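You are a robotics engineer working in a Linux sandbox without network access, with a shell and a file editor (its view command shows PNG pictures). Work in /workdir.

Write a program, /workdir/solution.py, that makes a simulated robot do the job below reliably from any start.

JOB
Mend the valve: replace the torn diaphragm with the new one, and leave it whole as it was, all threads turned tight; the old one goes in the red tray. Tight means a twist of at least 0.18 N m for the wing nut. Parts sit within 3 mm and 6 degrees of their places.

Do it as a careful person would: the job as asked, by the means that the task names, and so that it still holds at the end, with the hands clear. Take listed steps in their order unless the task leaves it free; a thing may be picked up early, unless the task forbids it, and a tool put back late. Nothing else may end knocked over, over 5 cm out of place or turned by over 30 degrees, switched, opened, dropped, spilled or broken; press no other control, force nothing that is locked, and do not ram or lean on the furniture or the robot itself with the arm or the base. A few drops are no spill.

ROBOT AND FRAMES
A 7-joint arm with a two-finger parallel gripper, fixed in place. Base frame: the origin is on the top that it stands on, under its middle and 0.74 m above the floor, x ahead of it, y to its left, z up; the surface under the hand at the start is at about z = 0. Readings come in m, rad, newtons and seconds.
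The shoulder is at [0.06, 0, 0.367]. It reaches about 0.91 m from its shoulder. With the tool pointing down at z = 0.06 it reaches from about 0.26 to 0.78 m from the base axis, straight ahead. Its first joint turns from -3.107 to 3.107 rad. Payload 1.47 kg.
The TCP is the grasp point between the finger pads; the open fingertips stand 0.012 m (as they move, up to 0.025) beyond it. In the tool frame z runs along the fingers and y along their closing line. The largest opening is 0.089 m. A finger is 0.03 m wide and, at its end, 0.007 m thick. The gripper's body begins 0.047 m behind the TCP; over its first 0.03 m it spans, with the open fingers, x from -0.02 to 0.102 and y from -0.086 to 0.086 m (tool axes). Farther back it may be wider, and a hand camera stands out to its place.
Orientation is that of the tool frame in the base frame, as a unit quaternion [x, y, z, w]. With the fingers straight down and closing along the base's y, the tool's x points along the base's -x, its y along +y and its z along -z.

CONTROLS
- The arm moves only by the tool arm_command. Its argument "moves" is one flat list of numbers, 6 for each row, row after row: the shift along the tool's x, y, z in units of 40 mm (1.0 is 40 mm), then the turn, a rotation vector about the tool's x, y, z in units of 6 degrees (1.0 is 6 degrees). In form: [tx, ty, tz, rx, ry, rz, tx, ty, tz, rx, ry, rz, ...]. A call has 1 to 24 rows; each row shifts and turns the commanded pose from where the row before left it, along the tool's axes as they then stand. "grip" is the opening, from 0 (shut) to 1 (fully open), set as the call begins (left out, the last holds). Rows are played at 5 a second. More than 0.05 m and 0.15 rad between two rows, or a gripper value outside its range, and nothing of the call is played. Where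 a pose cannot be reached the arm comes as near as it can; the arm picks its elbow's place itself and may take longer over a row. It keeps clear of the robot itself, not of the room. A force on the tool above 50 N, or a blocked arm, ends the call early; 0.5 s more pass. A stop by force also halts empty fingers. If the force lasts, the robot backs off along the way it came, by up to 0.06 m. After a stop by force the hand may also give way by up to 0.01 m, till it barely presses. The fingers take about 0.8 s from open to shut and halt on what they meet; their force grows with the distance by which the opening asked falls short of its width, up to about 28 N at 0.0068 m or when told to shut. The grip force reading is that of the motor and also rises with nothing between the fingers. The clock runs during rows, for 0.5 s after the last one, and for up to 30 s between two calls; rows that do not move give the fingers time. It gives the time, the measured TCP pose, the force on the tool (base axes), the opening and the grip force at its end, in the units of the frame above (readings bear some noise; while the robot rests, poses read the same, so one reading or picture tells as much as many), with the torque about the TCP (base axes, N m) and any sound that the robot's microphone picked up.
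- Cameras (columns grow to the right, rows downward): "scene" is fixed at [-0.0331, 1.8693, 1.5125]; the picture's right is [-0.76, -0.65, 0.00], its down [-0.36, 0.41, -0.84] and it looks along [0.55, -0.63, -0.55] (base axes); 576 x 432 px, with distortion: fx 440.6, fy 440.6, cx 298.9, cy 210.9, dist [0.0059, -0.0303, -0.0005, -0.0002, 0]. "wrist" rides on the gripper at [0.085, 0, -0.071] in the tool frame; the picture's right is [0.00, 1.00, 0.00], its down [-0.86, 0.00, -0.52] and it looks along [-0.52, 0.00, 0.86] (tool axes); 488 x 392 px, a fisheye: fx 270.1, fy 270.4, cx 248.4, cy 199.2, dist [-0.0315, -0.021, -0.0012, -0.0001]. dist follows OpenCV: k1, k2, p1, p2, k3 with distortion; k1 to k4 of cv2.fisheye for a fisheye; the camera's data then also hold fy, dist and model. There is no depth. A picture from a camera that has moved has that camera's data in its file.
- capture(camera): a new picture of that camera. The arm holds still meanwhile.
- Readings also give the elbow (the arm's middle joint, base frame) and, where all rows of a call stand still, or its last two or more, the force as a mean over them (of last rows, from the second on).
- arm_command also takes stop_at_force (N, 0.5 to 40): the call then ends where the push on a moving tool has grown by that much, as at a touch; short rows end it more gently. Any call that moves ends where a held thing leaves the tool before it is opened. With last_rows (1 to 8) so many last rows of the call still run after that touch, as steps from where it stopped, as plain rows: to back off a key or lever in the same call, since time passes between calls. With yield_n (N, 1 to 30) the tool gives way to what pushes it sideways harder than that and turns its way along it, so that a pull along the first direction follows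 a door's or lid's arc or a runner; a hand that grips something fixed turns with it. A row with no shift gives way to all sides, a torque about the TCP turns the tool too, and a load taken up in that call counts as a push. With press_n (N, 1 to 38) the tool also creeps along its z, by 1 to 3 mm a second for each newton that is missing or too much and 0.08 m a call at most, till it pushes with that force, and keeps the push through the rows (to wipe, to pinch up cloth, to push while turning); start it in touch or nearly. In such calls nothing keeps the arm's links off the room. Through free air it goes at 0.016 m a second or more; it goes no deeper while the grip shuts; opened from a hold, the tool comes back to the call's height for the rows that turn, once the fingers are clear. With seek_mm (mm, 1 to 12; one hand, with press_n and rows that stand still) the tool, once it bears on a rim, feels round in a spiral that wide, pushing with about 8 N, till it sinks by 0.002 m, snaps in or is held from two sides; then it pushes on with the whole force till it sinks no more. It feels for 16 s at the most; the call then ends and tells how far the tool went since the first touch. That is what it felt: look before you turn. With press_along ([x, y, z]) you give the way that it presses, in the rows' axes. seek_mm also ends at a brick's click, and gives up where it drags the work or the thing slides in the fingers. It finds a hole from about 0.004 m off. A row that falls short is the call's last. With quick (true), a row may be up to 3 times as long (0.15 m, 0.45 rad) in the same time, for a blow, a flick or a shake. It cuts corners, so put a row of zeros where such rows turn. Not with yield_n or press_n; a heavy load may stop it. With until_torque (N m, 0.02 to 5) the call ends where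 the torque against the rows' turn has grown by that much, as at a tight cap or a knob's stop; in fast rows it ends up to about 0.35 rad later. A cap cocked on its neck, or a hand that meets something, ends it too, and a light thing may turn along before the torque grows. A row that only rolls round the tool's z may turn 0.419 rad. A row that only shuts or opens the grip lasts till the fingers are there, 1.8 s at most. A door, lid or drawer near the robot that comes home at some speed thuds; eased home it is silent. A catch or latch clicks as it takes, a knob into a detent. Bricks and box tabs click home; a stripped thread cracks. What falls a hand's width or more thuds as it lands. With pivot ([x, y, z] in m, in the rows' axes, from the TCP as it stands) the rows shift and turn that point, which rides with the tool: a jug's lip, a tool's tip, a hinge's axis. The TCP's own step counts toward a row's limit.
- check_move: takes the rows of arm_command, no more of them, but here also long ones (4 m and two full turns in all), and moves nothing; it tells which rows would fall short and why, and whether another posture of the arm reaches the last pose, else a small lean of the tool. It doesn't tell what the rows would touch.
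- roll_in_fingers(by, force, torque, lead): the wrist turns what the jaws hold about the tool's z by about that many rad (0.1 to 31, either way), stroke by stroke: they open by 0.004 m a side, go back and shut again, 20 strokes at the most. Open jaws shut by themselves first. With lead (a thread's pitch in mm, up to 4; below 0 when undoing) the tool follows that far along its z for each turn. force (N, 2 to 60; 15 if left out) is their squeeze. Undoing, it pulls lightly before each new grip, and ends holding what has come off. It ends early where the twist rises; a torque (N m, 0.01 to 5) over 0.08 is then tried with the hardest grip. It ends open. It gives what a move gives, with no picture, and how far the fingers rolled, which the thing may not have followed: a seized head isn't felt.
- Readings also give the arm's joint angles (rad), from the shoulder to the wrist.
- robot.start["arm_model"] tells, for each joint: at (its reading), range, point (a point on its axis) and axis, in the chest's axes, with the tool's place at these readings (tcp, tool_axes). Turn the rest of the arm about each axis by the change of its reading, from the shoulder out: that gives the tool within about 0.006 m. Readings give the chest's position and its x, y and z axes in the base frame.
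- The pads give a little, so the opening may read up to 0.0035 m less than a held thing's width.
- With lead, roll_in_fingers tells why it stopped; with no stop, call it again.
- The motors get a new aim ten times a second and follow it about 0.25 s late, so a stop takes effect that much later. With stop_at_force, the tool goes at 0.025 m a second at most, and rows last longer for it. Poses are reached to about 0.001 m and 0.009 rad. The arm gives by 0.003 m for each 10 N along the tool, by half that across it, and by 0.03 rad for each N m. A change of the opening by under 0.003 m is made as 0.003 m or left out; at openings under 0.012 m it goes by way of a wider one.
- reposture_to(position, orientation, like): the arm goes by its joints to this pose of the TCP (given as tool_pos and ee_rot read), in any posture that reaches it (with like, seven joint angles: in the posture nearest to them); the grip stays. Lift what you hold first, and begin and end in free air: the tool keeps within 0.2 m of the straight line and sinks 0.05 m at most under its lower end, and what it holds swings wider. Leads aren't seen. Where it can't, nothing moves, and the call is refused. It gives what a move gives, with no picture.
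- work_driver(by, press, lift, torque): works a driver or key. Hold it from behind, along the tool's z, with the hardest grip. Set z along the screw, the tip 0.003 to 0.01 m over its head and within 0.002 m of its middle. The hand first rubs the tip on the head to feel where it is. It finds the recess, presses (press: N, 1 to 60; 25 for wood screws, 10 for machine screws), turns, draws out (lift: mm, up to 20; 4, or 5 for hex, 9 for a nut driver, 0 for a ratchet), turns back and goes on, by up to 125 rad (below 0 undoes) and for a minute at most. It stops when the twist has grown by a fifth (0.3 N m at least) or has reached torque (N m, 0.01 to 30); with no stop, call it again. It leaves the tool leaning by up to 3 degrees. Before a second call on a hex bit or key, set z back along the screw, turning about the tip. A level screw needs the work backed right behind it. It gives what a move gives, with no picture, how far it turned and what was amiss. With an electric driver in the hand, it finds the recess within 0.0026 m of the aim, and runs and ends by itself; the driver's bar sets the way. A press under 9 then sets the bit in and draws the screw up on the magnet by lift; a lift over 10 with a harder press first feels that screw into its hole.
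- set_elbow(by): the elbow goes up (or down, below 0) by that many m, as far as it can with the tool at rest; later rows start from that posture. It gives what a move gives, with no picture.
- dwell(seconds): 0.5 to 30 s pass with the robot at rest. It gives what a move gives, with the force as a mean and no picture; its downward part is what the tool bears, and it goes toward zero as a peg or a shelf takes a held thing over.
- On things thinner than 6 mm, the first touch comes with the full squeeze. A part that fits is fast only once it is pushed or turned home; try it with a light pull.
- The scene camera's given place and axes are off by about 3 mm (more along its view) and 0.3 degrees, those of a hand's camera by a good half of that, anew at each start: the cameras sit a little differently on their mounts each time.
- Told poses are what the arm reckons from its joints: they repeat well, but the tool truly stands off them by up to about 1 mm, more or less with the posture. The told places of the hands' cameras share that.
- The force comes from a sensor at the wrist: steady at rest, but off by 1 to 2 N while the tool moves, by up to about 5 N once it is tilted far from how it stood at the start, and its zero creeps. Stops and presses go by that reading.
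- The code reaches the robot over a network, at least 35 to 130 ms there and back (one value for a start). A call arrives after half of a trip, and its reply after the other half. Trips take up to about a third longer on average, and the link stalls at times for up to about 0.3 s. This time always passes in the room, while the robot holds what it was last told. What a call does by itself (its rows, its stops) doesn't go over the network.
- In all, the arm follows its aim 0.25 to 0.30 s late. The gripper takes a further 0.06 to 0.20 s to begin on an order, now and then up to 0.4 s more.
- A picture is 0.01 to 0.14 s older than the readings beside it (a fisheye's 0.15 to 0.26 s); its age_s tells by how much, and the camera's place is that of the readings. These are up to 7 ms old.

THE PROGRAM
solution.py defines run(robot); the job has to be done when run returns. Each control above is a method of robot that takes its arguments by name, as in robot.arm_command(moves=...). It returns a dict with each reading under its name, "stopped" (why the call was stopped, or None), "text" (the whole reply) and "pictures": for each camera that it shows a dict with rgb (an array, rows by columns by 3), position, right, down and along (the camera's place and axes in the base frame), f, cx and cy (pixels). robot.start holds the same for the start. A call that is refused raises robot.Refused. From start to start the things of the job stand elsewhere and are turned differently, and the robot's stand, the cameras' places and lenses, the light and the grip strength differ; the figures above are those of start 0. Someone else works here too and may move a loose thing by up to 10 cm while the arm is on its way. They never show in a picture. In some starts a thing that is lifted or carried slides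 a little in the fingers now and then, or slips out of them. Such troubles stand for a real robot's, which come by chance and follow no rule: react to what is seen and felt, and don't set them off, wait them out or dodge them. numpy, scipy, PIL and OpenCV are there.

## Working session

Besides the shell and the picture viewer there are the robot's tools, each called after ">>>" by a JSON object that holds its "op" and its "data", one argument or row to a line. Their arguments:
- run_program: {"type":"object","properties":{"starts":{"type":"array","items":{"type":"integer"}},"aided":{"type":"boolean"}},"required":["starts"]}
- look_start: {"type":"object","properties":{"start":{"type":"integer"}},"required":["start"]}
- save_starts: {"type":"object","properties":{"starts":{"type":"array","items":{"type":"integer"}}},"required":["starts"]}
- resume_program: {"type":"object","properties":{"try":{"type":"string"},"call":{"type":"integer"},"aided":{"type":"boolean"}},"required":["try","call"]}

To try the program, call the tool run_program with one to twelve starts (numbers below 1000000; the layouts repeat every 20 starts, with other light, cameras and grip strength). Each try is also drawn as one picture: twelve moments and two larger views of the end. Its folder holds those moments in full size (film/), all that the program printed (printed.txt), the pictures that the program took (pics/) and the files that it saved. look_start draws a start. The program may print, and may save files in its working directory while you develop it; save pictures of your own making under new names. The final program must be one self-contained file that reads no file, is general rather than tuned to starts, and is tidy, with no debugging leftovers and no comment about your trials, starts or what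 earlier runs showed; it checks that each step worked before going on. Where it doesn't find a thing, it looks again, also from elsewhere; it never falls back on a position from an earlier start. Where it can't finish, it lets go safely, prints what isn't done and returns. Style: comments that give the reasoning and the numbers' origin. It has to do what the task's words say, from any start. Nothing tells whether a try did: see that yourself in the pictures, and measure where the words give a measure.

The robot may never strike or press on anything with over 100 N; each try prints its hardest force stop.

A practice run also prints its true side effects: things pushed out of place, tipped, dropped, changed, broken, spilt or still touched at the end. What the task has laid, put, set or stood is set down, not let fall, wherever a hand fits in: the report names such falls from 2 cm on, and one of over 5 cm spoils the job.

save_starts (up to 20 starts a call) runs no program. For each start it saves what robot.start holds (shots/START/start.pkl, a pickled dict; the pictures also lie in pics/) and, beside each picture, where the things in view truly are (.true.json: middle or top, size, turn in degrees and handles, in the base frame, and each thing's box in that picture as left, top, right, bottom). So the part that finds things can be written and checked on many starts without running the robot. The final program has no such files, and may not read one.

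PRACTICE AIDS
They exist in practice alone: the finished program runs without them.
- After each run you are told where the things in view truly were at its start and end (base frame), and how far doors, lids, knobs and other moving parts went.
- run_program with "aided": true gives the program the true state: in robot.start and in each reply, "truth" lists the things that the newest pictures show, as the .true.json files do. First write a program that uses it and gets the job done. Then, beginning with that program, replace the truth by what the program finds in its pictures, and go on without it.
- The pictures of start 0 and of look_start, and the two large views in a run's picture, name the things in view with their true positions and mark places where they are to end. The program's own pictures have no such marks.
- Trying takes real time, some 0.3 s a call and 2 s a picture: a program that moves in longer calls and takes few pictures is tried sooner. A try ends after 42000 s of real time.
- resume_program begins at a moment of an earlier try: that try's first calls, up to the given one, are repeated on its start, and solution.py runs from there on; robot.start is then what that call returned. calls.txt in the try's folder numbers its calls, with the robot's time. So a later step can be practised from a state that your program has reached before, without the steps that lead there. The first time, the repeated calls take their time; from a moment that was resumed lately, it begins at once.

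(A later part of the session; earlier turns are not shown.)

```bash
cd /workdir && cat tmp/f_job_old.py; cat tmp/hooks.py
```

```text
# --------------------------------------------------------------------------
# Looking and handling
# --------------------------------------------------------------------------

SURVEY_SPOTS = [(0.47, -0.08), (0.47, 0.10), (0.40, -0.20), (0.58, -0.08), (0.38, 0.05), (0.56, -0.24)]
SURVEY_HEIGHT = 0.34
HOVER = 42 * MM
PITCH = 0.8 * MM


def held_pose(part, position, axes):
    """The tool pose that brings a held part to that pose."""
    tool_axes = axes @ part.hold[1].T
    return position - tool_axes @ part.hold[0], tool_axes


def grip_pose(part, yaw, lean=0.0):
    """The tool pose that grips a standing part. A lean lowers one corner of the 30 mm wide fingertips."""
    axes = pointing_down(yaw, lean)
    tips = part.position + UP * (part.grip - 25 * MM + max(0.0, 15 * MM * abs(np.sin(lean)) - 2 * MM))
    return tips - 25 * MM * axes[:, 2], axes


def nearest_first(angles, wanted):
    return sorted(angles, key=lambda angle: abs(wrap(angle - wanted)))


class Handler:
    """Finds, takes, carries and sets down parts."""

    def __init__(self, robot):
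        self.arm, self.scene = Arm(robot), Scene()

    @property
    def held(self):
        return next(iter(self.scene.having('hand')), None)

    def look(self):
        view, part = self.arm.look(), self.held
        if part:
            part.position, part.axes = view.tool + view.tool_axes @ part.hold[0], view.tool_axes @ part.hold[1]
        return view

    def check_hold(self):
        part = self.held
        if part and self.arm.gap < part.width - max(3 * MM, 0.3 * part.width):
            part.where = 'lost'
            part.position = self.arm.position + self.arm.axes @ part.hold[0]
            raise Dropped(f'the {part.name} slipped out of the fingers')

    def go(self, position, axes=None, **options):
        """A move through free air. Pictures are up to 0.26 s old, so it ends with rows of rest."""
        for _ in range(2):
            stopped = self.arm.move(position, axes, **options)
            self.check_hold()
            if stopped:
                break
            if np.linalg.norm(self.arm.position - position) < 3 * MM:
                return
        raise Trouble(f'a move fell short ({stopped})')

    def travel(self, position, axes, **options):
        """Go up, across above everything that stands on the bench, and down."""
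        arm, part = self.arm, self.held
        level = self.scene.top + 12 * MM + max(part.grip if part else 0.0, 30 * MM)
        if np.linalg.norm((arm.aim - position)[:2]) < 4 * MM and np.abs(axes - arm.aim_axes).max() < 0.1:
            level = 0.0
        if arm.aim[2] < level - 2 * MM:
            self.go(at_height(arm.aim, level))
        if position[2] < level - 2 * MM:
            self.go(at_height(position, level), axes)
        self.go(position, axes, after=1, **options)

    def lower(self, position, force=3.0, step=1.5 * MM):
        """Go down till something is touched; returns whether it was. The stop comes 0.25 s late,
        so at 1.5 mm a row the push grows by about 6 N more."""
        stopped = self.arm.move(position, step=step, free=False, stop_at_force=force)
        self.check_hold()
        return bool(stopped)

    def look_down_on(self, point, height, yaw=None):
        """A picture with that point in its middle. The camera looks back at 31 degrees."""
        point = np.array(point, float)
        yaw = bearing(point) if yaw is None else yaw
        ahead = 0.6 * (height + 0.071 - point[2]) - 0.085
        position = at_height(point + about_z(yaw)[:, 0] * min(ahead, 0.04), height)
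        position += about_z(bearing(position))[:, 0] * (np.clip(reach_of(position), 0.27, 0.6) - reach_of(position))
        self.travel(position, pointing_down(yaw))
        return self.look()

    # ---- the valve

    def survey(self):
        """Find the valve, calibrate the camera on it, and share out the bare bench."""
        arm, scene = self.arm, self.scene
        self.go(at_height(arm.aim, max(arm.aim[2], SURVEY_HEIGHT)), opening=FULL_OPENING)
        arm.reposture(at_height(SURVEY_SPOTS[0], SURVEY_HEIGHT), pointing_down(0))
        views = []
        for spot in SURVEY_SPOTS:
            self.go(at_height(spot, SURVEY_HEIGHT), pointing_down(0), after=1)
            views.append(self.look())
            if scene.position is None:
                scene.search_valve(views[-1], blobs(views[-1], 'yellow', 114 * MM)[:2], 0)
            if scene.position is not None and len(views) > 1:
                break
        else:
            raise Trouble('the valve is not to be seen')
        self.calibrate()
        for view in views:
            view.remount(arm.mount)
        scene.bare = bench_map(views, 'wood')
        self.red = bench_map(views, 'red', 12 * MM)
        self.find_new_diaphragm(views)
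        for part in sorted(scene.having('valve'), key=lambda part: -part.radius):
            if part.name != 'torn diaphragm':
                scene.choose_spot(part)

    def calibrate(self):
        """Views from four sides show how the camera sits; two from farther back pin its roll."""
        arm, scene = self.arm, self.scene
        for _ in range(3):
            views, middle = [], scene.position
            for roll, back, height in ((-90, 60, 200), (-135, 10, 160), (-45, 10, 160), (45, 10, 160),
                                       (135, 10, 160), (90, 60, 200)):
                yaw = bearing(middle) + roll * DEG
                self.go(at_height(middle - back * MM * about_z(yaw)[:, 0], height * MM), pointing_down(yaw), after=2)
                views.append(self.look())
            if scene.calibrate(views, arm.mount):
                for nut in scene.having('valve'):
                    if 'nut' in nut.name:
                        scene.read_wings(nut, views)
                return
            arm.mount[:] = 0
            self.find_valve()
        raise Trouble('the views of the valve do not agree')

    def find_valve(self):
        """Look for the valve anew, as it may have been moved by up to 0.1 m."""
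        middle = self.scene.position
        for roll in (0, 90, -90):
            view = self.look_down_on(middle, 0.26, bearing(middle) + roll * DEG)
            if self.scene.search_valve(view, [middle], 0.11):
                return
        raise Trouble('the valve is not to be seen')

    def hover_at_valve(self, pose_of):
        """Go to a pose that depends on the valve's, and see the valve from there."""
        for _ in range(4):
            position, axes = pose_of()
            self.travel(position, axes)
            view = self.look()
            if not self.scene.track_valve(view):
                self.find_valve()
            elif np.linalg.norm(pose_of()[0] - position) < 5 * MM:
                return view
        raise Trouble('the valve does not stay in sight')

    # ---- loose parts

    def find_new_diaphragm(self, views):
        part = self.scene.parts['new diaphragm']
        return any(self.scene.search_part(view, part, [at_height(p, 4 * MM) for p in blobs(view, 'blue', 15 * MM)[:12]], 0)
                   for view in views)

    def find_part(self, part):
        """Look for a part round its last place."""
        middle = at_height(part.position, 4 * MM if 'diaphragm' in part.name else 0.0)
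        part.where = 'lost'
        for roll in (0, 70, -70):
            view = self.look_down_on(middle, 0.19, bearing(middle) + roll * DEG)
            if self.scene.search_part(view, part, [middle], 0.11):
                return
        raise Trouble(f'the {part.name} is not to be seen')

    def plan_grip(self, part):
        """Roll and lean with which the hand reaches a standing part and touches nothing else."""
        ahead = bearing(part.position)
        if part.period:
            yaws = [yaw_of(part.axes), yaw_of(part.axes) + np.pi]
        else:
            yaws = ahead + np.arange(-150, 151, 15) * DEG
        yaws = nearest_first(yaws, ahead if part.yaw is None else part.yaw)
        near = reach_of(part.position) < 0.27
        for lean in np.array([0, -15, -22, -30] if near else [0]) * DEG:
            for yaw in yaws:
                position, axes = grip_pose(part, yaw, lean)
                if abs(wrap(yaw - ahead)) > (100 if near else 168) * DEG:
                    continue
                if not self.scene.hand_fits(position, axes, part.opening, part):
                    continue
                if not near or self.arm.reaches((at_height(position, 0.15), axes), (position, axes)):
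                    return yaw, lean
        raise Trouble(f'the hand cannot get at the {part.name}')

    def close_on(self, part):
        """Shut the fingers; returns whether they hold the part. They centre it between them."""
        arm = self.arm
        arm.rest(5, 0.0)
        if abs(arm.gap - part.width) > (3.5 if 'diaphragm' in part.name else 1.5) * MM:
            arm.rest(3, part.opening)
            return False
        offset, turn = arm.axes.T @ (part.position - arm.position), arm.axes.T @ part.axes
        if part.name == 'bracket':
            turn = about_z(-wrap(yaw_of(turn), np.pi)) @ turn
        part.where, part.hold = 'hand', (offset * [1, 0, 1], turn)
        return True

    def take_from_bench(self, part):
        arm, scene = self.arm, self.scene
        for _ in range(6):
            if part.where == 'lost':
                self.find_part(part)
            yaw, lean = self.plan_grip(part)
            position, axes = grip_pose(part, yaw, lean)
            self.travel(position + HOVER * UP, axes, opening=part.opening)
            if not scene.track_part(self.look(), part):
                part.where = 'lost'
                continue
            if np.linalg.norm(grip_pose(part, yaw, lean)[0] - position) > 6 * MM:
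                continue
            if part.period:
                yaw += wrap(yaw_of(part.axes) - yaw, np.pi)
            position, axes = grip_pose(part, yaw, lean)
            self.go(position + (part.height + 27 * MM - part.grip) * UP, axes)
            if self.lower(position, 4.0, 2.5 * MM):
                self.go(arm.position + HOVER * UP)
                continue
            arm.settle(position, axes, 0.6 * MM)
            self.dev('at grip', part)
            if self.close_on(part):
                return
            self.go(arm.position + HOVER * UP)
        raise Trouble(f'the {part.name} could not be picked up')

    def valve_yaw(self, part):
        """The hand's roll over a part's seat: the coil, nuts and bracket set it, and the round
        parts are taken from the side, where both studs are in view."""
        along = yaw_of(self.scene.seat_of(part)[1]) if part.period else yaw_of(self.scene.axes) + np.pi / 2
        return nearest_first([along, along + np.pi], bearing(self.scene.position))[0]

    def take_from_valve(self, part):
        arm = self.arm
        for _ in range(4):
            def above():
                position, axes = grip_pose(part, self.valve_yaw(part))
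                return position + HOVER * UP, axes
            self.travel(*above(), opening=part.opening)
            self.hover_at_valve(above)
            position, axes = grip_pose(part, self.valve_yaw(part))
            self.go(position + (part.height + 27 * MM - part.grip) * UP, axes)
            if not self.lower(position, 4.0, 2.5 * MM):
                arm.settle(position, axes, 0.5 * MM)
                if self.close_on(part):
                    return
            self.go(arm.position + HOVER * UP)
        raise Trouble(f'the {part.name} could not be gripped')

    def lift_off(self, part):
        """Draw a held part straight up off the valve. The valve is loose and weighs 14.5 N."""
        arm = self.arm
        clear = self.scene.top - part.seat[2] + 4 * MM
        start = arm.position
        self.dev('gripped', part)
        arm.move(start + 6 * MM * UP, step=MM, free=False)
        self.dev('pulled', part)
        self.check_hold()
        self.go(start + max(clear, 12 * MM) * UP, step=4 * MM)
        self.dev('lifted', part)

    def let_go(self, part):
        arm = self.arm
        part.position, part.axes = arm.position + arm.axes @ part.hold[0], arm.axes @ part.hold[1]
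        part.axes, part.where = about_z(yaw_of(part.axes)), 'bench'
        arm.rest(4, part.opening)

    def set_down(self, part, spot, yaws):
        """Stand a held part on that spot, and see it stand there."""
        arm, scene = self.arm, self.scene
        for yaw in yaws:
            position, axes = held_pose(part, spot, about_z(yaw - yaw_of(part.hold[1].T)))
            if abs(wrap(yaw - bearing(spot))) < 160 * DEG and scene.hand_fits(position, axes, part.opening, part):
                break
        else:
            raise Trouble(f'the hand has no room to set the {part.name} down')
        self.travel(position + 12 * MM * UP, axes)
        self.dev('over spot', part)
        if not self.lower(position - 6 * MM * UP):
            raise Trouble(f'nothing is under the {part.name}')
        self.dev('touched', part)
        # The arm gives 0.3 mm a newton.
        arm.move(arm.aim + np.clip(arm.force[2] - 1.0, 0, 8) * 0.3 * MM * UP, free=False)
        self.let_go(part)
        part.position[2], part.yaw = spot[2], yaw
        self.go(arm.position + HOVER * UP, after=1)
        self.dev('released', part)
        if not scene.track_part(self.look(), part):
            part.where = 'lost'

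    def park(self, part):
        away = np.arctan2(*(part.spot - self.scene.position)[1::-1])
        ahead = bearing(part.spot)
        self.set_down(part, part.spot, nearest_first(ahead + np.arange(-150, 151, 15) * DEG, ahead + wrap(away - ahead) / 2))

    def discard(self, part):
        """Stand a part in the red tray, well inside its rim and as far out from the robot as that allows."""
        scene = self.scene
        cells = BENCH.reshape(-1, 3)
        for roll in (0, 40, -40):
            middle = cells[np.argmax(clearance(self.red))]
            view = self.look_down_on(middle, 0.22, roll * DEG)
            room = clearance(bench_map([view], 'red', 12 * MM)).ravel()
            if room.max() > 36 * MM:
                inside = cells[room > min(42 * MM, room.max() - 3 * MM)]
                spot = at_height(inside[np.argmin(np.linalg.norm(inside - scene.position, axis=1))], 4 * MM)
                return self.set_down(part, spot, nearest_first(np.arange(-90, 91, 15) * DEG, 0.0))
        raise Trouble('the red tray is not to be seen')

    # ---- fitting parts on the valve

    def seat_pose(self, part):
        """The tool pose that puts a held part in its seat."""
        position, axes = self.scene.seat_of(part)
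        if part.name in ('coil', 'bracket'):
            options = [axes @ about_z(turn) for turn in np.arange(0, 6.2, part.period)]
        else:
            lean = part.hold[1][2, 2] > -0.99
            yaw = bearing(position) if lean else self.valve_yaw(part)
            options = [about_z(yaw - yaw_of(part.hold[1].T))]
        return min((held_pose(part, position, axes) for axes in options),
                   key=lambda pose: abs(wrap(yaw_of(pose[1]) - bearing(position))))

    def insert(self, part, stop=0.0):
        """Lower a held part into its seat, feeling for the way in where it catches.
        stop is how far above the seat it is meant to come to rest."""
        arm, scene = self.arm, self.scene
        first_touch = part.entry

        def above():
            position, axes = self.seat_pose(part)
            return position + (max(scene.top - part.seat[2], first_touch) + 10 * MM) * UP, axes
        for attempt in range(4):
            self.hover_at_valve(above)
            position, axes = self.seat_pose(part)
            self.go(position + (first_touch + 3 * MM) * UP, axes, step=10 * MM)
            arm.settle(position + (first_touch + 3 * MM) * UP, axes, 0.3 * MM)
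            self.dev('aligned %s' % ((arm.position - position) * 1000), part)
            for _ in range(3):
                self.lower(position + (stop - 4 * MM) * UP)
                high = arm.position[2] - position[2] - stop + arm.force[2] * 0.0
                self.dev('lowered %s' % ((arm.position - position) * 1000), part)
                if high < 2.0 * MM:
                    return
                arm.press(6, seek_mm=3)
                self.check_hold()
                self.dev('sought %s %s' % ((arm.position - position) * 1000, arm.now['text'][:200]), part)
                if arm.position[2] - position[2] - stop < 2.0 * MM:
                    return
        raise Trouble(f'the {part.name} does not go into its place')

    def leave_on_valve(self, part):
        arm = self.arm
        arm.move(arm.aim + np.clip(arm.force[2] - 1.0, 0, 8) * 0.3 * MM * UP, free=False)
        self.let_go(part)
        part.where = 'valve'
        self.scene.set_valve(self.scene.position, self.scene.axes)
        self.go(arm.position + HOVER * UP, after=1)
        self.dev('left', part)

    # ---- wing nuts

    def stroke(self, nut, start, end, rise, **options):
        """With the hub held, roll from one heading to another, counted from the arm's bearing."""
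        arm = self.arm
        return arm.move(self.centre + rise * UP, pointing_down(bearing(self.centre) + end), free=False, **options)

    def regrip(self, nut, heading):
        """Open, roll back round the nut and take its hub again."""
        arm = self.arm
        # A grip beside the stud's axis shows as a side force; the arm gives 0.15 mm a newton.
        self.centre[:2] += np.clip(arm.force[:2] * 0.06 * MM, -0.5 * MM, 0.5 * MM)
        axes = pointing_down(bearing(self.centre) + heading)
        arm.rest(1, nut.opening)
        arm.move(arm.aim, axes, turn=0.4, after=1)
        arm.settle(self.centre, axes, 0.6 * MM)
        self.unloaded = arm.force
        arm.rest(4, 0.0)
        if abs(arm.gap - nut.width) > 2 * MM:
            raise Trouble(f'the {nut.name} is not between the fingers')

    def unscrew(self, nut):
        """Half turns anticlockwise, till a light pull lifts the nut."""
        arm = self.arm
        self.centre = grip_pose(nut, 0.0)[0]
        for count in range(1, 25):
            self.centre[2] += PITCH / 2
            self.stroke(nut, None, 90 * DEG, 0.0)
            self.dev('stroke %d %s' % (count, (arm.position - self.centre) * 1000), nut, False)
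            if count >= 12:
                start = arm.position[2]
                for _ in range(8):
                    arm.move(arm.aim + 1.0 * MM * UP, free=False, after=3)
                    self.dev('pull', nut, False)
                    if arm.force[2] - self.unloaded[2] < -2.5:
                        break
                    if arm.position[2] - start > 3 * MM:
                        nut.hold = nut.hold[0], about_z(18 * DEG) @ nut.hold[1]
                        return
                arm.move(self.centre, free=False)
            self.regrip(nut, -90 * DEG)
        raise Trouble(f'the {nut.name} does not come off')

    def screw_on(self, nut):
        """Half turns clockwise till the nut seats, then small turns till it is tight."""
        arm = self.arm
        self.centre = arm.position
        for count in range(1, 22):
            self.centre[2] -= PITCH / 2
            stopped = self.stroke(nut, None, -90 * DEG, 0.0, until_torque=0.1)
            self.dev('stroke %d %s' % (count, (arm.position - self.centre) * 1000), nut, False)
            if stopped or arm.twist > 0.1:
                break
            self.regrip(nut, 90 * DEG)
        else:
            raise Trouble(f'the {nut.name} does not run down')
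        for _ in range(14):
            arm.rest(4)
            self.dev('tighten', nut, False)
            if arm.twist > 0.235:
                break
            arm.move(arm.aim, about_z(-np.clip((0.25 - arm.twist) / 0.008, 3, 10) * DEG) @ arm.aim_axes, free=False)
        nut.seat_yaw = yaw_of(arm.axes) + 18 * DEG - yaw_of(self.scene.axes)

    def press_cap(self, cap):
        arm = self.arm
        top = cap.position + (12 * MM + 24.5 * MM) * UP
        self.go(top + 8 * MM * UP, opening=0.0, after=3)
        self.lower(top - 3 * MM * UP)
        self.dev('cap touch', cap, False)
        arm.press(30, 12)
        self.dev('cap press', cap, False)
        self.go(top + 8 * MM * UP)
        self.lower(top - 3 * MM * UP)
        self.dev('cap touch', cap, False)
        self.go(top + 40 * MM * UP)

    def dev(self, *a):
        pass


def run(robot):
    job = Handler(robot)
    parts = job.scene.parts
    order = ['cap', 'coil', 'first wing nut', 'second wing nut', 'bracket', 'bonnet', 'plunger']
    job.survey()
    for name in order + ['torn diaphragm']:
        part = parts[name]
        job.take_from_valve(part)
        if 'nut' in name:
            job.unscrew(part)
        job.lift_off(part)
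        job.discard(part) if 'torn' in name else job.park(part)
    for name in ['new diaphragm'] + order[::-1]:
        part = parts[name]
        job.take_from_bench(part)
        job.insert(part, 5 * MM if 'nut' in name else 1.5 * MM if name == 'cap' else 0.0)
        if 'nut' in name:
            job.screw_on(part)
        job.leave_on_valve(part)
    job.press_cap(parts['cap'])


# ---- dev hooks
import pickle, builtins, traceback
_f=open('log.txt','w')
np.set_printoptions(precision=2,suppress=True,linewidth=220)
def log(*a): builtins.print(*a,file=_f,flush=True)
_N=[0,0]; _H=[None]
_look=Arm.look
def _lk(self):
    v=_look(self); _N[0]+=1; _N[1]+=1; h=_H[0]
    sc=h.scene
    pickle.dump(dict(pic=v.picture,gap=v.gap,truth=self.now.get('truth'),mount=self.mount.copy(),valve=(sc.position,sc.axes),
        where=[f.name for f in traceback.extract_stack()[-6:-1]],
        parts={n:dict(where=p.where,position=p.position,axes=p.axes,hold=p.hold,seat_yaw=p.seat_yaw) for n,p in sc.parts.items()}),open('p%03d.pkl'%_N[0],'wb'))
    return v
Arm.look=_lk
_play=Arm.play
def _pl(self,rows,opening=None,**o):
    r=_play(self,rows,opening,**o); _N[1]+=1
    snd=[v for k,v in self.now.items() if 'sound' in k or 'hear' in k]
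    if snd or (r and 'as much as was asked' not in r): log('   !',self.now['time_s'],r,snd)
    return r
Arm.play=_pl
_init=Handler.__init__
def _in(self,robot): _init(self,robot); _H[0]=self
Handler.__init__=_in
_TN={'cap':'coil cap','coil':'solenoid coil','bracket':'clamp bracket','bonnet':'valve bonnet'}
def _truth(self,part):
    nm=_TN.get(part.name,'wing nut' if 'nut' in part.name else part.name)
    ts=[t for t in self.arm.now.get('truth') or [] if nm in t['name']]
    if not ts: return ''
    t=min(ts,key=lambda t:np.linalg.norm(np.array(t['centre'])-part.position))
    c=part.position+part.axes@[0.005*(part.name=='coil'),0,part.height/2]
    return 'true-est %s tilt %s yaw %.0f'%((np.array(t['centre'])-c)*1000,t['tilt'],np.degrees(wrap(t['yaw']*DEG-yaw_of(part.axes))))
def _dev(self,msg,part,pic=True):
    a=self.arm; l=a.now; tr=''
    if pic and l.get('truth') is not None and msg.split()[0] in PICS: self.look(); tr='p%d '%_N[0]+_truth(self,part)
    log('%6.1f c%d %s: %s | p %s yaw %.0f F %s Mz %s gap %.1f %s'%(l['time_s'],_N[1],part.name,msg,a.position*1000,np.degrees(yaw_of(a.axes)),l['force'],l['moment'][2],l['finger_gap']*1000,tr))
Handler.dev=_dev
PICS=('at','over','aligned','left')
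_tv=Scene.track_valve
def _tv2(self,view):
    p,y=self.position,yaw_of(self.axes); ok=_tv(self,view)
    log('   valve p%d'%_N[0],ok,(self.position-p)[:2]*1000,'%.2f'%np.degrees(wrap(yaw_of(self.axes)-y)),'agree %.2f'%agreement(view,placed(VALVE_BODY,self.axes,self.position),self.solids('valve','bench','hand')))
    return ok
Scene.track_valve=_tv2
_tp=Scene.track_part
def _tp2(self,view,part):
    p,y=part.position,yaw_of(part.axes); m=self.rate(view,part,part.position,part.axes)[0]; ok=_tp(self,view,part)
    log('   part p%d'%_N[0],part.name,ok,(part.position-p)[:2]*1000,'%.1f'%np.degrees(wrap(yaw_of(part.axes)-y)),'merit %.2f'%m,_truth(_H[0],part))
    return ok
Scene.track_part=_tp2
_run=run
def run(robot):
    try: _run(robot); log('END')
    except Exception: log(traceback.format_exc()); print('FAILED')
```

```bash
cd /workdir && ls runs runs/018_start0 | head -120; grep -v "stroke\|pull\|tighten" runs/018_start0/log.txt | cut -c1-200 | head -150
```

```text
runs:
002_start1
003_start15
004_start17
005_start17
006_start17
007_start17
008_start17
009_start17
010_start17
011_start17
012_start17
013_start17
014_start17
015_start0
015_start13
015_start14
015_start16
015_start3
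015_start7
016_start14
016_start7
017_start3
018_start0
018_start1
018_start13
018_start2
018_start4
018_start7
019_start13
020_start0
020_start13
020_start16
020_start3
020_start5
020_start9

runs/018_start0:
calls.txt
film
film.png
log.txt
p001.pkl
p002.pkl
p003.pkl
p004.pkl
p005.pkl
p006.pkl
p007.pkl
p008.pkl
p009.pkl
p010.pkl
p011.pkl
p012.pkl
p013.pkl
p014.pkl
p015.pkl
p016.pkl
p017.pkl
p018.pkl
p019.pkl
p020.pkl
p021.pkl
p022.pkl
p023.pkl
p024.pkl
p025.pkl
p026.pkl
p027.pkl
p028.pkl
p029.pkl
p030.pkl
p031.pkl
p032.pkl
p033.pkl
p034.pkl
p035.pkl
p036.pkl
p037.pkl
p038.pkl
p039.pkl
p040.pkl
p041.pkl
p042.pkl
p043.pkl
p044.pkl
p045.pkl
p046.pkl
p047.pkl
p048.pkl
p049.pkl
p050.pkl
p051.pkl
p052.pkl
p053.pkl
p054.pkl
p055.pkl
p056.pkl
p057.pkl
p058.pkl
p059.pkl
p060.pkl
p061.pkl
p062.pkl
p063.pkl
p064.pkl
p065.pkl
p066.pkl
p067.pkl
p068.pkl
p069.pkl
p070.pkl
p071.pkl
p072.pkl
p073.pkl
p074.pkl
p075.pkl
p076.pkl
p077.pkl
pics
   valve p9 True [-0.09 -0.69] 0.03 agree 0.74
  37.6 c24 cap: gripped | p [546.4 -27.5 132.6] yaw 49 F [-1.9, 1.5, 0.5] Mz 0.02 gap 24.0 
   ! 39.6 None ['pop']
  40.6 c26 cap: lifted | p [546.5 -27.2 145.3] yaw 48 F [0.0, 0.1, -0.3] Mz 0.01 gap 24.0 
  44.8 c30 cap: over spot | p [416.7  57.2  38.2] yaw 69 F [0.1, -0.1, 0.0] Mz 0.0 gap 24.0 p10 true-est [-0.92  0.43  0.34] tilt 0 yaw 0
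  47.5 c31 cap: touched | p [416.8  56.6  26.6] yaw 69 F [-0.2, -0.1, 0.7] Mz 0.01 gap 24.0 
  51.1 c34 cap: released | p [416.6  56.9  68.5] yaw 69 F [-0.2, 0.1, -0.1] Mz 0.01 gap 45.9 
   part p11 cap True [0.41 0.38] 0.0 merit 0.75 true-est [-1.11  0.42  0.25] tilt 0 yaw 0
   valve p12 True [-0.1  -0.18] -0.11 agree 0.71
  60.0 c42 coil: gripped | p [546.2 -28.2 117.8] yaw 48 F [0.3, -0.1, 0.3] Mz 0.02 gap 33.9 
  64.2 c44 coil: lifted | p [545.8 -28.6 160.3] yaw 48 F [0.1, -0.1, -0.8] Mz 0.0 gap 33.9 
  68.6 c48 coil: over spot | p [604.4 156.4  55.1] yaw 46 F [0.0, -0.3, -0.8] Mz 0.01 gap 33.9 p13 true-est [-0.13  0.99  0.46] tilt 0 yaw 90
  71.6 c49 coil: touched | p [604.5 156.4  42.9] yaw 46 F [0.0, -0.3, 0.8] Mz 0.02 gap 33.9 
  75.4 c52 coil: released | p [604.9 156.7  85. ] yaw 46 F [-0.1, -0.2, -0.1] Mz 0.01 gap 54.0 
   part p14 coil True [0.81 0.29] -1.5 merit 0.71 true-est [-0.96  0.54  0.75] tilt 0 yaw 91
   valve p15 True [0.42 0.73] 0.05 agree 0.86
 235.9 c123 first wing nut: gripped | p [514.5   0.7 109.7] yaw 90 F [-0.1, -0.2, -0.1] Mz 0.02 gap 11.7 
 239.9 c125 first wing nut: lifted | p [514.3   0.4 150.6] yaw 90 F [0.2, -0.1, -0.3] Mz 0.03 gap 11.7 
 244.5 c129 first wing nut: over spot | p [568.  232.7  37.4] yaw 55 F [0.1, -0.1, -0.3] Mz 0.02 gap 11.7 p16 true-est [-0.05  0.9   0.37] tilt 0 yaw -1
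 247.3 c130 first wing nut: touched | p [568.2 232.8  26.2] yaw 55 F [0.2, -0.3, 0.5] Mz 0.03 gap 11.7 
 251.1 c133 first wing nut: released | p [567.8 232.9  68. ] yaw 55 F [0.3, -0.2, 0.1] Mz 0.02 gap 36.0 
   part p17 first wing nut True [0.38 0.07] -1.3 merit 0.64 true-est [-0.37  0.59 -0.39] tilt 0 yaw 0
   valve p18 True [-1.07  0.53] 0.16 agree 0.85
 412.9 c206 second wing nut: gripped | p [577.5 -56.3 110.1] yaw 84 F [0.1, 0.2, 0.0] Mz 0.0 gap 11.7 
 416.9 c208 second wing nut: lifted | p [578.1 -56.4 150.9] yaw 84 F [0.4, 0.2, 0.0] Mz 0.02 gap 11.7 
 422.1 c212 second wing nut: over spot | p [362.9 191.7  39.3] yaw 77 F [-0.2, 0.3, 0.1] Mz 0.01 gap 11.7 p19 true-est [-0.23  1.34 -0.15] tilt 0 yaw -1
 425.2 c213 second wing nut: touched | p [362.9 192.   26.4] yaw 77 F [-0.2, 0.1, 0.6] Mz 0.02 gap 11.7 
 429.0 c216 second wing nut: released | p [362.5 191.1  67.9] yaw 77 F [0.1, 0.1, 0.0] Mz 0.02 gap 36.0 
   part p20 second wing nut True [ 0.18 -0.02] -1.0 merit 0.59 true-est [-0.03  0.19 -0.39] tilt 0 yaw 0
   valve p21 True [-0.1  -0.55] -0.55 agree 0.79
 440.3 c225 bracket: gripped | p [545.5 -27.5  94.8] yaw -42 F [0.2, -0.1, 0.4] Mz 0.02 gap 33.9 
 445.1 c227 bracket: lifted | p [545.4 -27.4 143. ] yaw -42 F [0.0, 0.2, -0.5] Mz 0.02 gap 33.9 
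 450.9 c231 bracket: over spot | p [476.5 147.6  37.8] yaw 65 F [0.1, 0.0, -0.4] Mz 0.01 gap 33.9 p22 true-est [-0.81  0.15 -2.11] tilt 0 yaw 0
 453.4 c232 bracket: touched | p [476.7 148.6  28.3] yaw 65 F [0.2, 0.2, -0.3] Mz 0.02 gap 33.9 
 457.2 c235 bracket: released | p [476.4 147.3  69.8] yaw 65 F [0.4, 0.1, 0.2] Mz 0.01 gap 53.7 
   part p23 bracket True [ 0.2  -0.12] 0.0 merit 0.88 true-est [-1.06 -0.63  0.15] tilt 0 yaw 0
   valve p24 True [ 0.19 -0.15] 0.30 agree 0.75
 468.8 c244 bonnet: gripped | p [545.7 -27.6 112.3] yaw 48 F [0.2, 0.1, 0.2] Mz 0.01 gap 14.7 
 473.3 c246 bonnet: lifted | p [545.5 -28.1 156.9] yaw 48 F [0.2, 0.1, -0.4] Mz 0.01 gap 14.7 
 478.2 c250 bonnet: over spot | p [355.  103.4  79.2] yaw 79 F [-0.3, 0.0, -0.3] Mz 0.03 gap 14.7 p25 true-est [ 0.07  0.38 -0.34] tilt 0 yaw -0
 481.0 c251 bonnet: touched | p [355.6 104.2  67. ] yaw 79 F [-0.3, -0.2, 1.3] Mz 0.02 gap 14.7 
 484.8 c254 bonnet: released | p [355.  104.5 108.6] yaw 79 F [-0.2, 0.1, 0.3] Mz 0.02 gap 38.1 
   part p26 bonnet True [ 0.27 -0.56] 0.0 merit 0.66 true-est [-1.16  0.39  0.  ] tilt 0 yaw -0
   valve p27 True [-0.06 -0.22] -0.10 agree 0.73
 496.4 c264 plunger: gripped | p [545.9 -27.9  94.9] yaw 48 F [0.1, 0.0, 0.0] Mz 0.02 gap 8.1 
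 500.4 c266 plunger: lifted | p [545.4 -28.2 129.4] yaw 48 F [0.1, -0.2, -0.1] Mz 0.01 gap 8.1 
 506.4 c270 plunger: over spot | p [ 423.8 -104.2   51.4] yaw -76 F [0.1, -0.1, -0.1] Mz 0.02 gap 8.1 p28 true-est [-0.06  0.12  0.25] tilt 0 yaw -0
 509.1 c271 plunger: touched | p [ 424.8 -104.6   39.6] yaw -76 F [0.4, -0.2, 0.3] Mz 0.02 gap 8.1 
 512.9 c274 plunger: released | p [ 424.6 -103.8   81.2] yaw -76 F [0.3, 0.0, 0.0] Mz 0.01 gap 31.5 
   part p29 plunger True [-0.42  1.18] 0.0 merit 0.76 true-est [-0.35 -0.79  0.  ] tilt 0 yaw 0
   valve p30 True [-0.2  -0.28] 0.01 agree 0.73
 524.8 c283 torn diaphragm: gripped | p [545.7 -28.1  78. ] yaw 48 F [0.4, -0.1, 1.1] Mz 0.02 gap 8.1 
 529.5 c285 torn diaphragm: lifted | p [545.4 -27.7 122.4] yaw 48 F [0.1, -0.1, -0.3] Mz 0.01 gap 8.1 
 536.3 c291 torn diaphragm: over spot | p [ 324.2 -191.9   49.6] yaw -0 F [0.1, -0.2, 0.0] Mz 0.01 gap 8.1 p32 true-est [ 0.95  0.62 -0.5 ] tilt 0 yaw 0
 539.2 c292 torn diaphragm: touched | p [ 324.7 -191.8   37. ] yaw -0 F [0.0, 0.2, 0.7] Mz 0.02 gap 8.1 
 543.0 c295 torn diaphragm: released | p [ 324.5 -191.8   79. ] yaw -0 F [0.0, -0.1, -0.2] Mz 0.01 gap 34.5 
   part p33 torn diaphragm True [-0.22 -1.32] 0.0 merit 0.45 true-est [0.83 3.18 0.  ] tilt 0 yaw -1
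   part p34 new diaphragm True [0.28 0.14] 0.0 merit 0.59 true-est [-1.41 -0.55  0.  ] tilt 0 yaw -180
 551.4 c304 new diaphragm: at grip | p [332.5 -36.   36.5] yaw -8 F [0.0, -0.1, -0.3] Mz 0.01 gap 34.5 p35 true-est [-27.41 -14.55   0.  ] tilt 0 yaw 178
   part p36 new diaphragm False [0. 0.] 0.0 merit 0.00 true-est [-27.41 -14.55   0.  ] tilt 0 yaw 178
   part p38 new diaphragm True [ 0.25 -0.21] 0.0 merit 0.56 true-est [-1.63  0.62  0.  ] tilt 0 yaw 178
 566.1 c318 new diaphragm: at grip | p [306.2 -51.6  37. ] yaw -12 F [0.0, -0.2, 0.1] Mz 0.02 gap 33.9 p39 true-est [-1.63  0.62  0.  ] tilt 0 yaw 178
   valve p40 True [ 0.22 -0.13] -0.12 agree 0.73
 574.8 c324 new diaphragm: aligned [0.05 0.12 8.1 ] | p [545.6 -28.7  86.4] yaw 48 F [0.1, -0.1, -0.2] Mz 0.01 gap 8.1 p41 true-est [-1.52 -0.33 -0.01] tilt 1 yaw -180
 576.6 c325 new diaphragm: lowered [0.45 0.72 3.1 ] | p [546.  -28.1  81.4] yaw 48 F [0.0, 0.4, -0.5] Mz 0.01 gap 8.1 
 594.0 c326 new diaphragm: sought [ 1.05  0.52 -0.3 ] time_s: 594.0
tool_pos: [0.5466, -0.0283, 0.078]
ee_rot: [0.912, 0.409, -0.004, 0.003]
force: [-1.8, -1.3, 7.2]
mean force: [0.12, 0.01, 5.68]
moment: [0.0, 0.05, 0.02]
finger_gap: 0.0081
grip_force:  | p [546.6 -28.3  78. ] yaw 48 F [-1.8, -1.3, 7.2] Mz 0.02 gap 8.1 
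 597.8 c330 new diaphragm: left | p [544.5 -27.2 119.9] yaw 49 F [0.2, 0.0, -0.2] Mz 0.01 gap 33.9 p42 true-est [-0.79  0.44  0.  ] tilt 0 yaw 111
   part p43 plunger True [ 0.38 -0.65] 0.0 merit 0.71 true-est [-0.73 -0.14  0.  ] tilt 0 yaw 0
 606.6 c337 plunger: at grip | p [ 424.8 -103.7   40.5] yaw -76 F [0.0, -0.2, 0.1] Mz 0.01 gap 31.2 p44 true-est [-0.73 -0.14  0.  ] tilt 0 yaw 0
   valve p45 True [-0.11  0.5 ] 0.18 agree 0.75
 620.4 c348 plunger: aligned [-0.21  0.48 10.9 ] | p [545.2 -27.7 105.9] yaw 48 F [0.0, 0.1, -0.2] Mz 0.01 gap 8.1 p46 true-est [-0.83  0.69  0.03] tilt 0 yaw -0
 622.1 c349 plunger: lowered [0.29 0.08 5.6 ] | p [545.7 -28.1 100.6] yaw 48 F [-0.1, 0.3, -0.2] Mz 0.01 gap 8.1 
 639.7 c350 plunger: sought [ 2.49  1.58 -5.2 ] time_s: 639.7
tool_pos: [0.5479, -0.0266, 0.0898]
ee_rot: [0.912, 0.41, 0.001, -0.001]
force: [-0.4, 1.1, 5.9]
mean force: [-0.48, 0.07, 5.41]
moment: [0.07, 0.01, 0.01]
finger_gap: 0.0081
grip_force: | p [547.9 -26.6  89.8] yaw 48 F [-0.4, 1.1, 5.9] Mz 0.01 gap 8.1 
 644.4 c354 plunger: left | p [545.3 -27.4 131.7] yaw 48 F [0.0, 0.0, 0.0] Mz 0.02 gap 31.5 p47 true-est [ 0.32 -0.05  0.  ] tilt 0 yaw 5
   part p48 bonnet True [-0.69  0.69] 0.0 merit 0.71 true-est [-0.47 -0.3   0.  ] tilt 0 yaw -0
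 651.6 c360 bonnet: at grip | p [355.4 104.5  67.6] yaw 79 F [0.0, 0.1, 0.0] Mz 0.02 gap 37.5 p49 true-est [-0.47 -0.3   0.  ] tilt 0 yaw -0
   valve p50 True [ 0.22 -0.04] -0.07 agree 0.77
 658.4 c366 bonnet: aligned [-0.19  0.18 43.7 ] | p [545.8 -27.4 156.3] yaw 48 F [-0.2, 0.2, -0.3] Mz 0.01 gap 14.7 p51 true-est [-0.04  1.    0.43] tilt 0 yaw -0
 666.0 c368 bonnet: lowered [ 0.31 -0.32 -0.1 ] | p [546.3 -27.9 112.5] yaw 48 F [0.0, 0.1, 0.3] Mz 0.0 gap 14.7 
 669.8 c372 bonnet: left | p [546.1 -27.7 154.1] yaw 48 F [0.2, 0.0, 0.3] Mz 0.02 gap 38.1 p52 true-est [ 0.1  -0.02  0.  ] tilt 0 yaw -0
   part p53 bracket True [-0.4  -0.47] 0.0 merit 0.92 true-est [-0.65 -0.16  0.15] tilt 0 yaw 0
 675.6 c378 bracket: at grip | p [476.7 148.1  26. ] yaw 65 F [0.0, 0.1, 0.1] Mz 0.02 gap 54.0 p54 true-est [-0.65 -0.16  0.15] tilt 0 yaw 0
   valve p55 True [ 0.14 -0.02] -0.04 agree 0.76
 687.6 c388 bracket: aligned [ 0.1   0.28 47.5 ] | p [546.  -27.7 142.4] yaw -42 F [0.1, 0.1, -0.4] Mz 0.01 gap 33.9 p56 true-est [-0.59 -0.08  0.51] tilt 0 yaw -0
 695.8 c390 bracket: lowered [0.3  0.58 0.  ] | p [546.2 -27.4  94.9] yaw -42 F [0.0, 0.2, 0.6] Mz 0.03 gap 33.9 
 699.6 c394 bracket: left | p [546.1 -27.3 137.1] yaw -42 F [-0.1, 0.2, 0.0] Mz 0.02 gap 54.3 p57 true-est [-0.04  1.    0.15] tilt 0 yaw -0
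   part p58 second wing nut True [0.56 0.98] 1.2 merit 0.71 true-est [-0.59 -0.78 -0.39] tilt 0 yaw -1
 709.1 c402 second wing nut: at grip | p [363.6 193.3  26.5] yaw 60 F [-0.1, 0.2, 0.3] Mz 0.02 gap 35.7 p59 true-est [-0.59 -0.78 -0.39] tilt 0 yaw -1
   valve p60 True [-0.18  0.87] -0.11 agree 0.87
 721.6 c412 second wing nut: aligned [-0.29  0.01 12.6 ] | p [577.8 -56.1 114.2] yaw -40 F [0.1, -0.2, 0.1] Mz 0.01 gap 12.3 p61 true-est [-0.8   0.8  -0.04] tilt 0 yaw -1
 723.4 c413 second wing nut: lowered [ 0.31 -0.19  7.4 ] | p [578.4 -56.3 109. ] yaw -40 F [-0.7, -0.5, 0.1] Mz 0.01 gap 12.3 
   ! 729.9 stopped in row 2: it sank and bears again, or is held from two sides; the commanded pose is now the measured one []
 729.9 c414 second wing nut: sought [-0.89 -0.09  4.5 ] time_s: 729.9
tool_pos: [0.5772, -0.0562, 0.1061]
ee_rot: [0.94, -0.341, 0.009, -0.004]
force: [0.0, 0.3, 0.9]
mean force: [-0.39, 0.14, 5.58]
moment: [-0.01, -0.01, 0.01]
finger_gap: 0.012
grip_force | p [577.2 -56.2 106.1] yaw -40 F [0.0, 0.3, 0.9] Mz 0.01 gap 12.0 
   ! 877.3 stopped in row 17: the torque grew by the amount asked; the commanded pose is now the measured one []
 899.2 c491 second wing nut: left | p [577.1 -56.1 142.5] yaw -109 F [-0.1, 0.1, 0.5] Mz 0.02 gap 36.0 p62 true-est [-0.85 -0.13 -0.39] tilt 0 yaw -176
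   part p63 first wing nut True [0.23 0.61] 0.6 merit 0.71 true-est [-0.59 -0.02 -0.39] tilt 0 yaw -0
 910.4 c498 first wing nut: at grip | p [568.7 232.9  27.3] yaw 36 F [0.0, 0.1, 0.6] Mz 0.01 gap 36.0 p64 true-est [-0.59 -0.02 -0.39] tilt 0 yaw -0
   valve p65 True [-0.02 -0.92] 0.06 agree 0.87
 919.2 c505 first wing nut: aligned [ 0.01  0.28 13.4 ] | p [513.9   0.9 115.7] yaw -40 F [0.2, 0.2, 0.6] Mz 0.01 gap 12.3 p66 true-est [-0.84  0.11 -0.85] tilt 0 yaw -0
 921.6 c506 first wing nut: lowered [0.21 0.18 4.5 ] | p [514.1   0.8 106.8] yaw -40 F [-0.1, 0.1, 0.6] Mz 0.03 gap 12.3 
   ! 1074.6 stopped in row 19: the torque grew by the amount asked; the commanded pose is now the measured one []
1093.5 c582 first wing nut: left | p [513.3   1.2 143.6] yaw -102 F [-0.1, -0.1, 0.4] Mz 0.01 gap 36.0 p67 true-est [-0.83  0.35 -0.39] tilt 0 yaw -176
   part p68 coil True [0.15 0.09] -1.3 merit 0.68 true-est [-1.19  0.53  0.75] tilt 0 yaw 92
1104.0 c590 coil: at grip | p [605.5 156.6  43.6] yaw 44 F [0.0, -0.4, 0.6] Mz 0.02 gap 54.0 p69 true-est [-1.19  0.53  0.75] tilt 0 yaw 92
   valve p70 True [-0.08 -0.12] 0.07 agree 0.70
1111.8 c597 coil: aligned [ 0.19 -0.17 41.3 ] | p [545.6 -28.4 160. ] yaw 48 F [0.1, -0.2, -0.1] Mz 0.02 gap 33.9 p71 true-est [-1.27 -0.26  0.74] tilt 1 yaw 93
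1119.0 c599 coil: lowered [ 0.29  0.33 -0.1 ] | p [545.7 -27.9 118.6] yaw 48 F [-0.5, 0.6, 1.1] Mz 0.01 gap 33.9 
1122.9 c603 coil: left | p [545.5 -28.1 160.4] yaw 48 F [0.0, -0.5, 0.4] Mz 0.01 gap 54.0 p72 true-est [-0.1   0.44  0.75] tilt 0 yaw 93
   part p73 cap True [-0.3   0.24] 0.0 merit 0.71 true-est [-0.8   0.17  0.25] tilt 0 yaw 0
1128.7 c609 cap: at grip | p [416.6  56.5  26.1] yaw 69 F [0.3, -0.3, 0.5] Mz 0.01 gap 45.9 p74 true-est [-0.8   0.17  0.25] tilt 0 yaw 0
   valve p75 True [-0.07  0.01] 0.03 agree 0.73
1138.3 c618 cap: aligned [ 0.23 -0.14 10.2 ] | p [545.6 -28.6 142.4] yaw 48 F [0.1, -0.5, 0.6] Mz 0.02 gap 24.0 p76 true-est [-0.88  0.37  0.09] tilt 0 yaw -0
1140.3 c619 cap: lowered [0.43 0.26 4.9 ] | p [545.8 -28.2 137.1] yaw 48 F [0.0, 0.0, 0.2] Mz 0.01 gap 24.0 
   ! 1146.9 stopped in row 2: it sank and bears again, or is held from two sides; the commanded pose is now the measured one ['snap']
1146.9 c620 cap: sought [-0.07  1.06  0.1 ] time_s: 1146.9
tool_pos: [0.5453, -0.0274, 0.1323]
ee_rot: [0.914, 0.407, 0.008, 0.005]
force: [0.8, -0.2, 1.4]
mean force: [-0.15, 0.65, 5.92]
moment: [0.14, 0.05, 0.01]
finger_gap: 0.024
grip_force: | p [545.3 -27.4 132.3] yaw 48 F [0.8, -0.2, 1.4] Mz 0.01 gap 24.0 
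1150.7 c624 cap: left | p [545.  -27.1 174.9] yaw 48 F [0.0, -0.3, 0.4] Mz 0.01 gap 45.9 p77 true-est [0.31 1.16 0.25] tilt 0 yaw -0
1155.1 c626 cap: cap touch | p [545.2 -28.4 142.9] yaw 48 F [-0.1, -0.1, 0.9] Mz 0.01 gap 0.0 
1158.1 c627 cap: cap press | p [546.1 -28.6 142.3] yaw 48 F [-13.7, -0.5, 28.1] Mz 0.03 gap 0.0 
1161.8 c630 cap: cap touch | p [546.4 -28.3 142.9] yaw 48 F [-0.4, -0.4, 0.9] Mz 0.01 gap 0.0 
END
```

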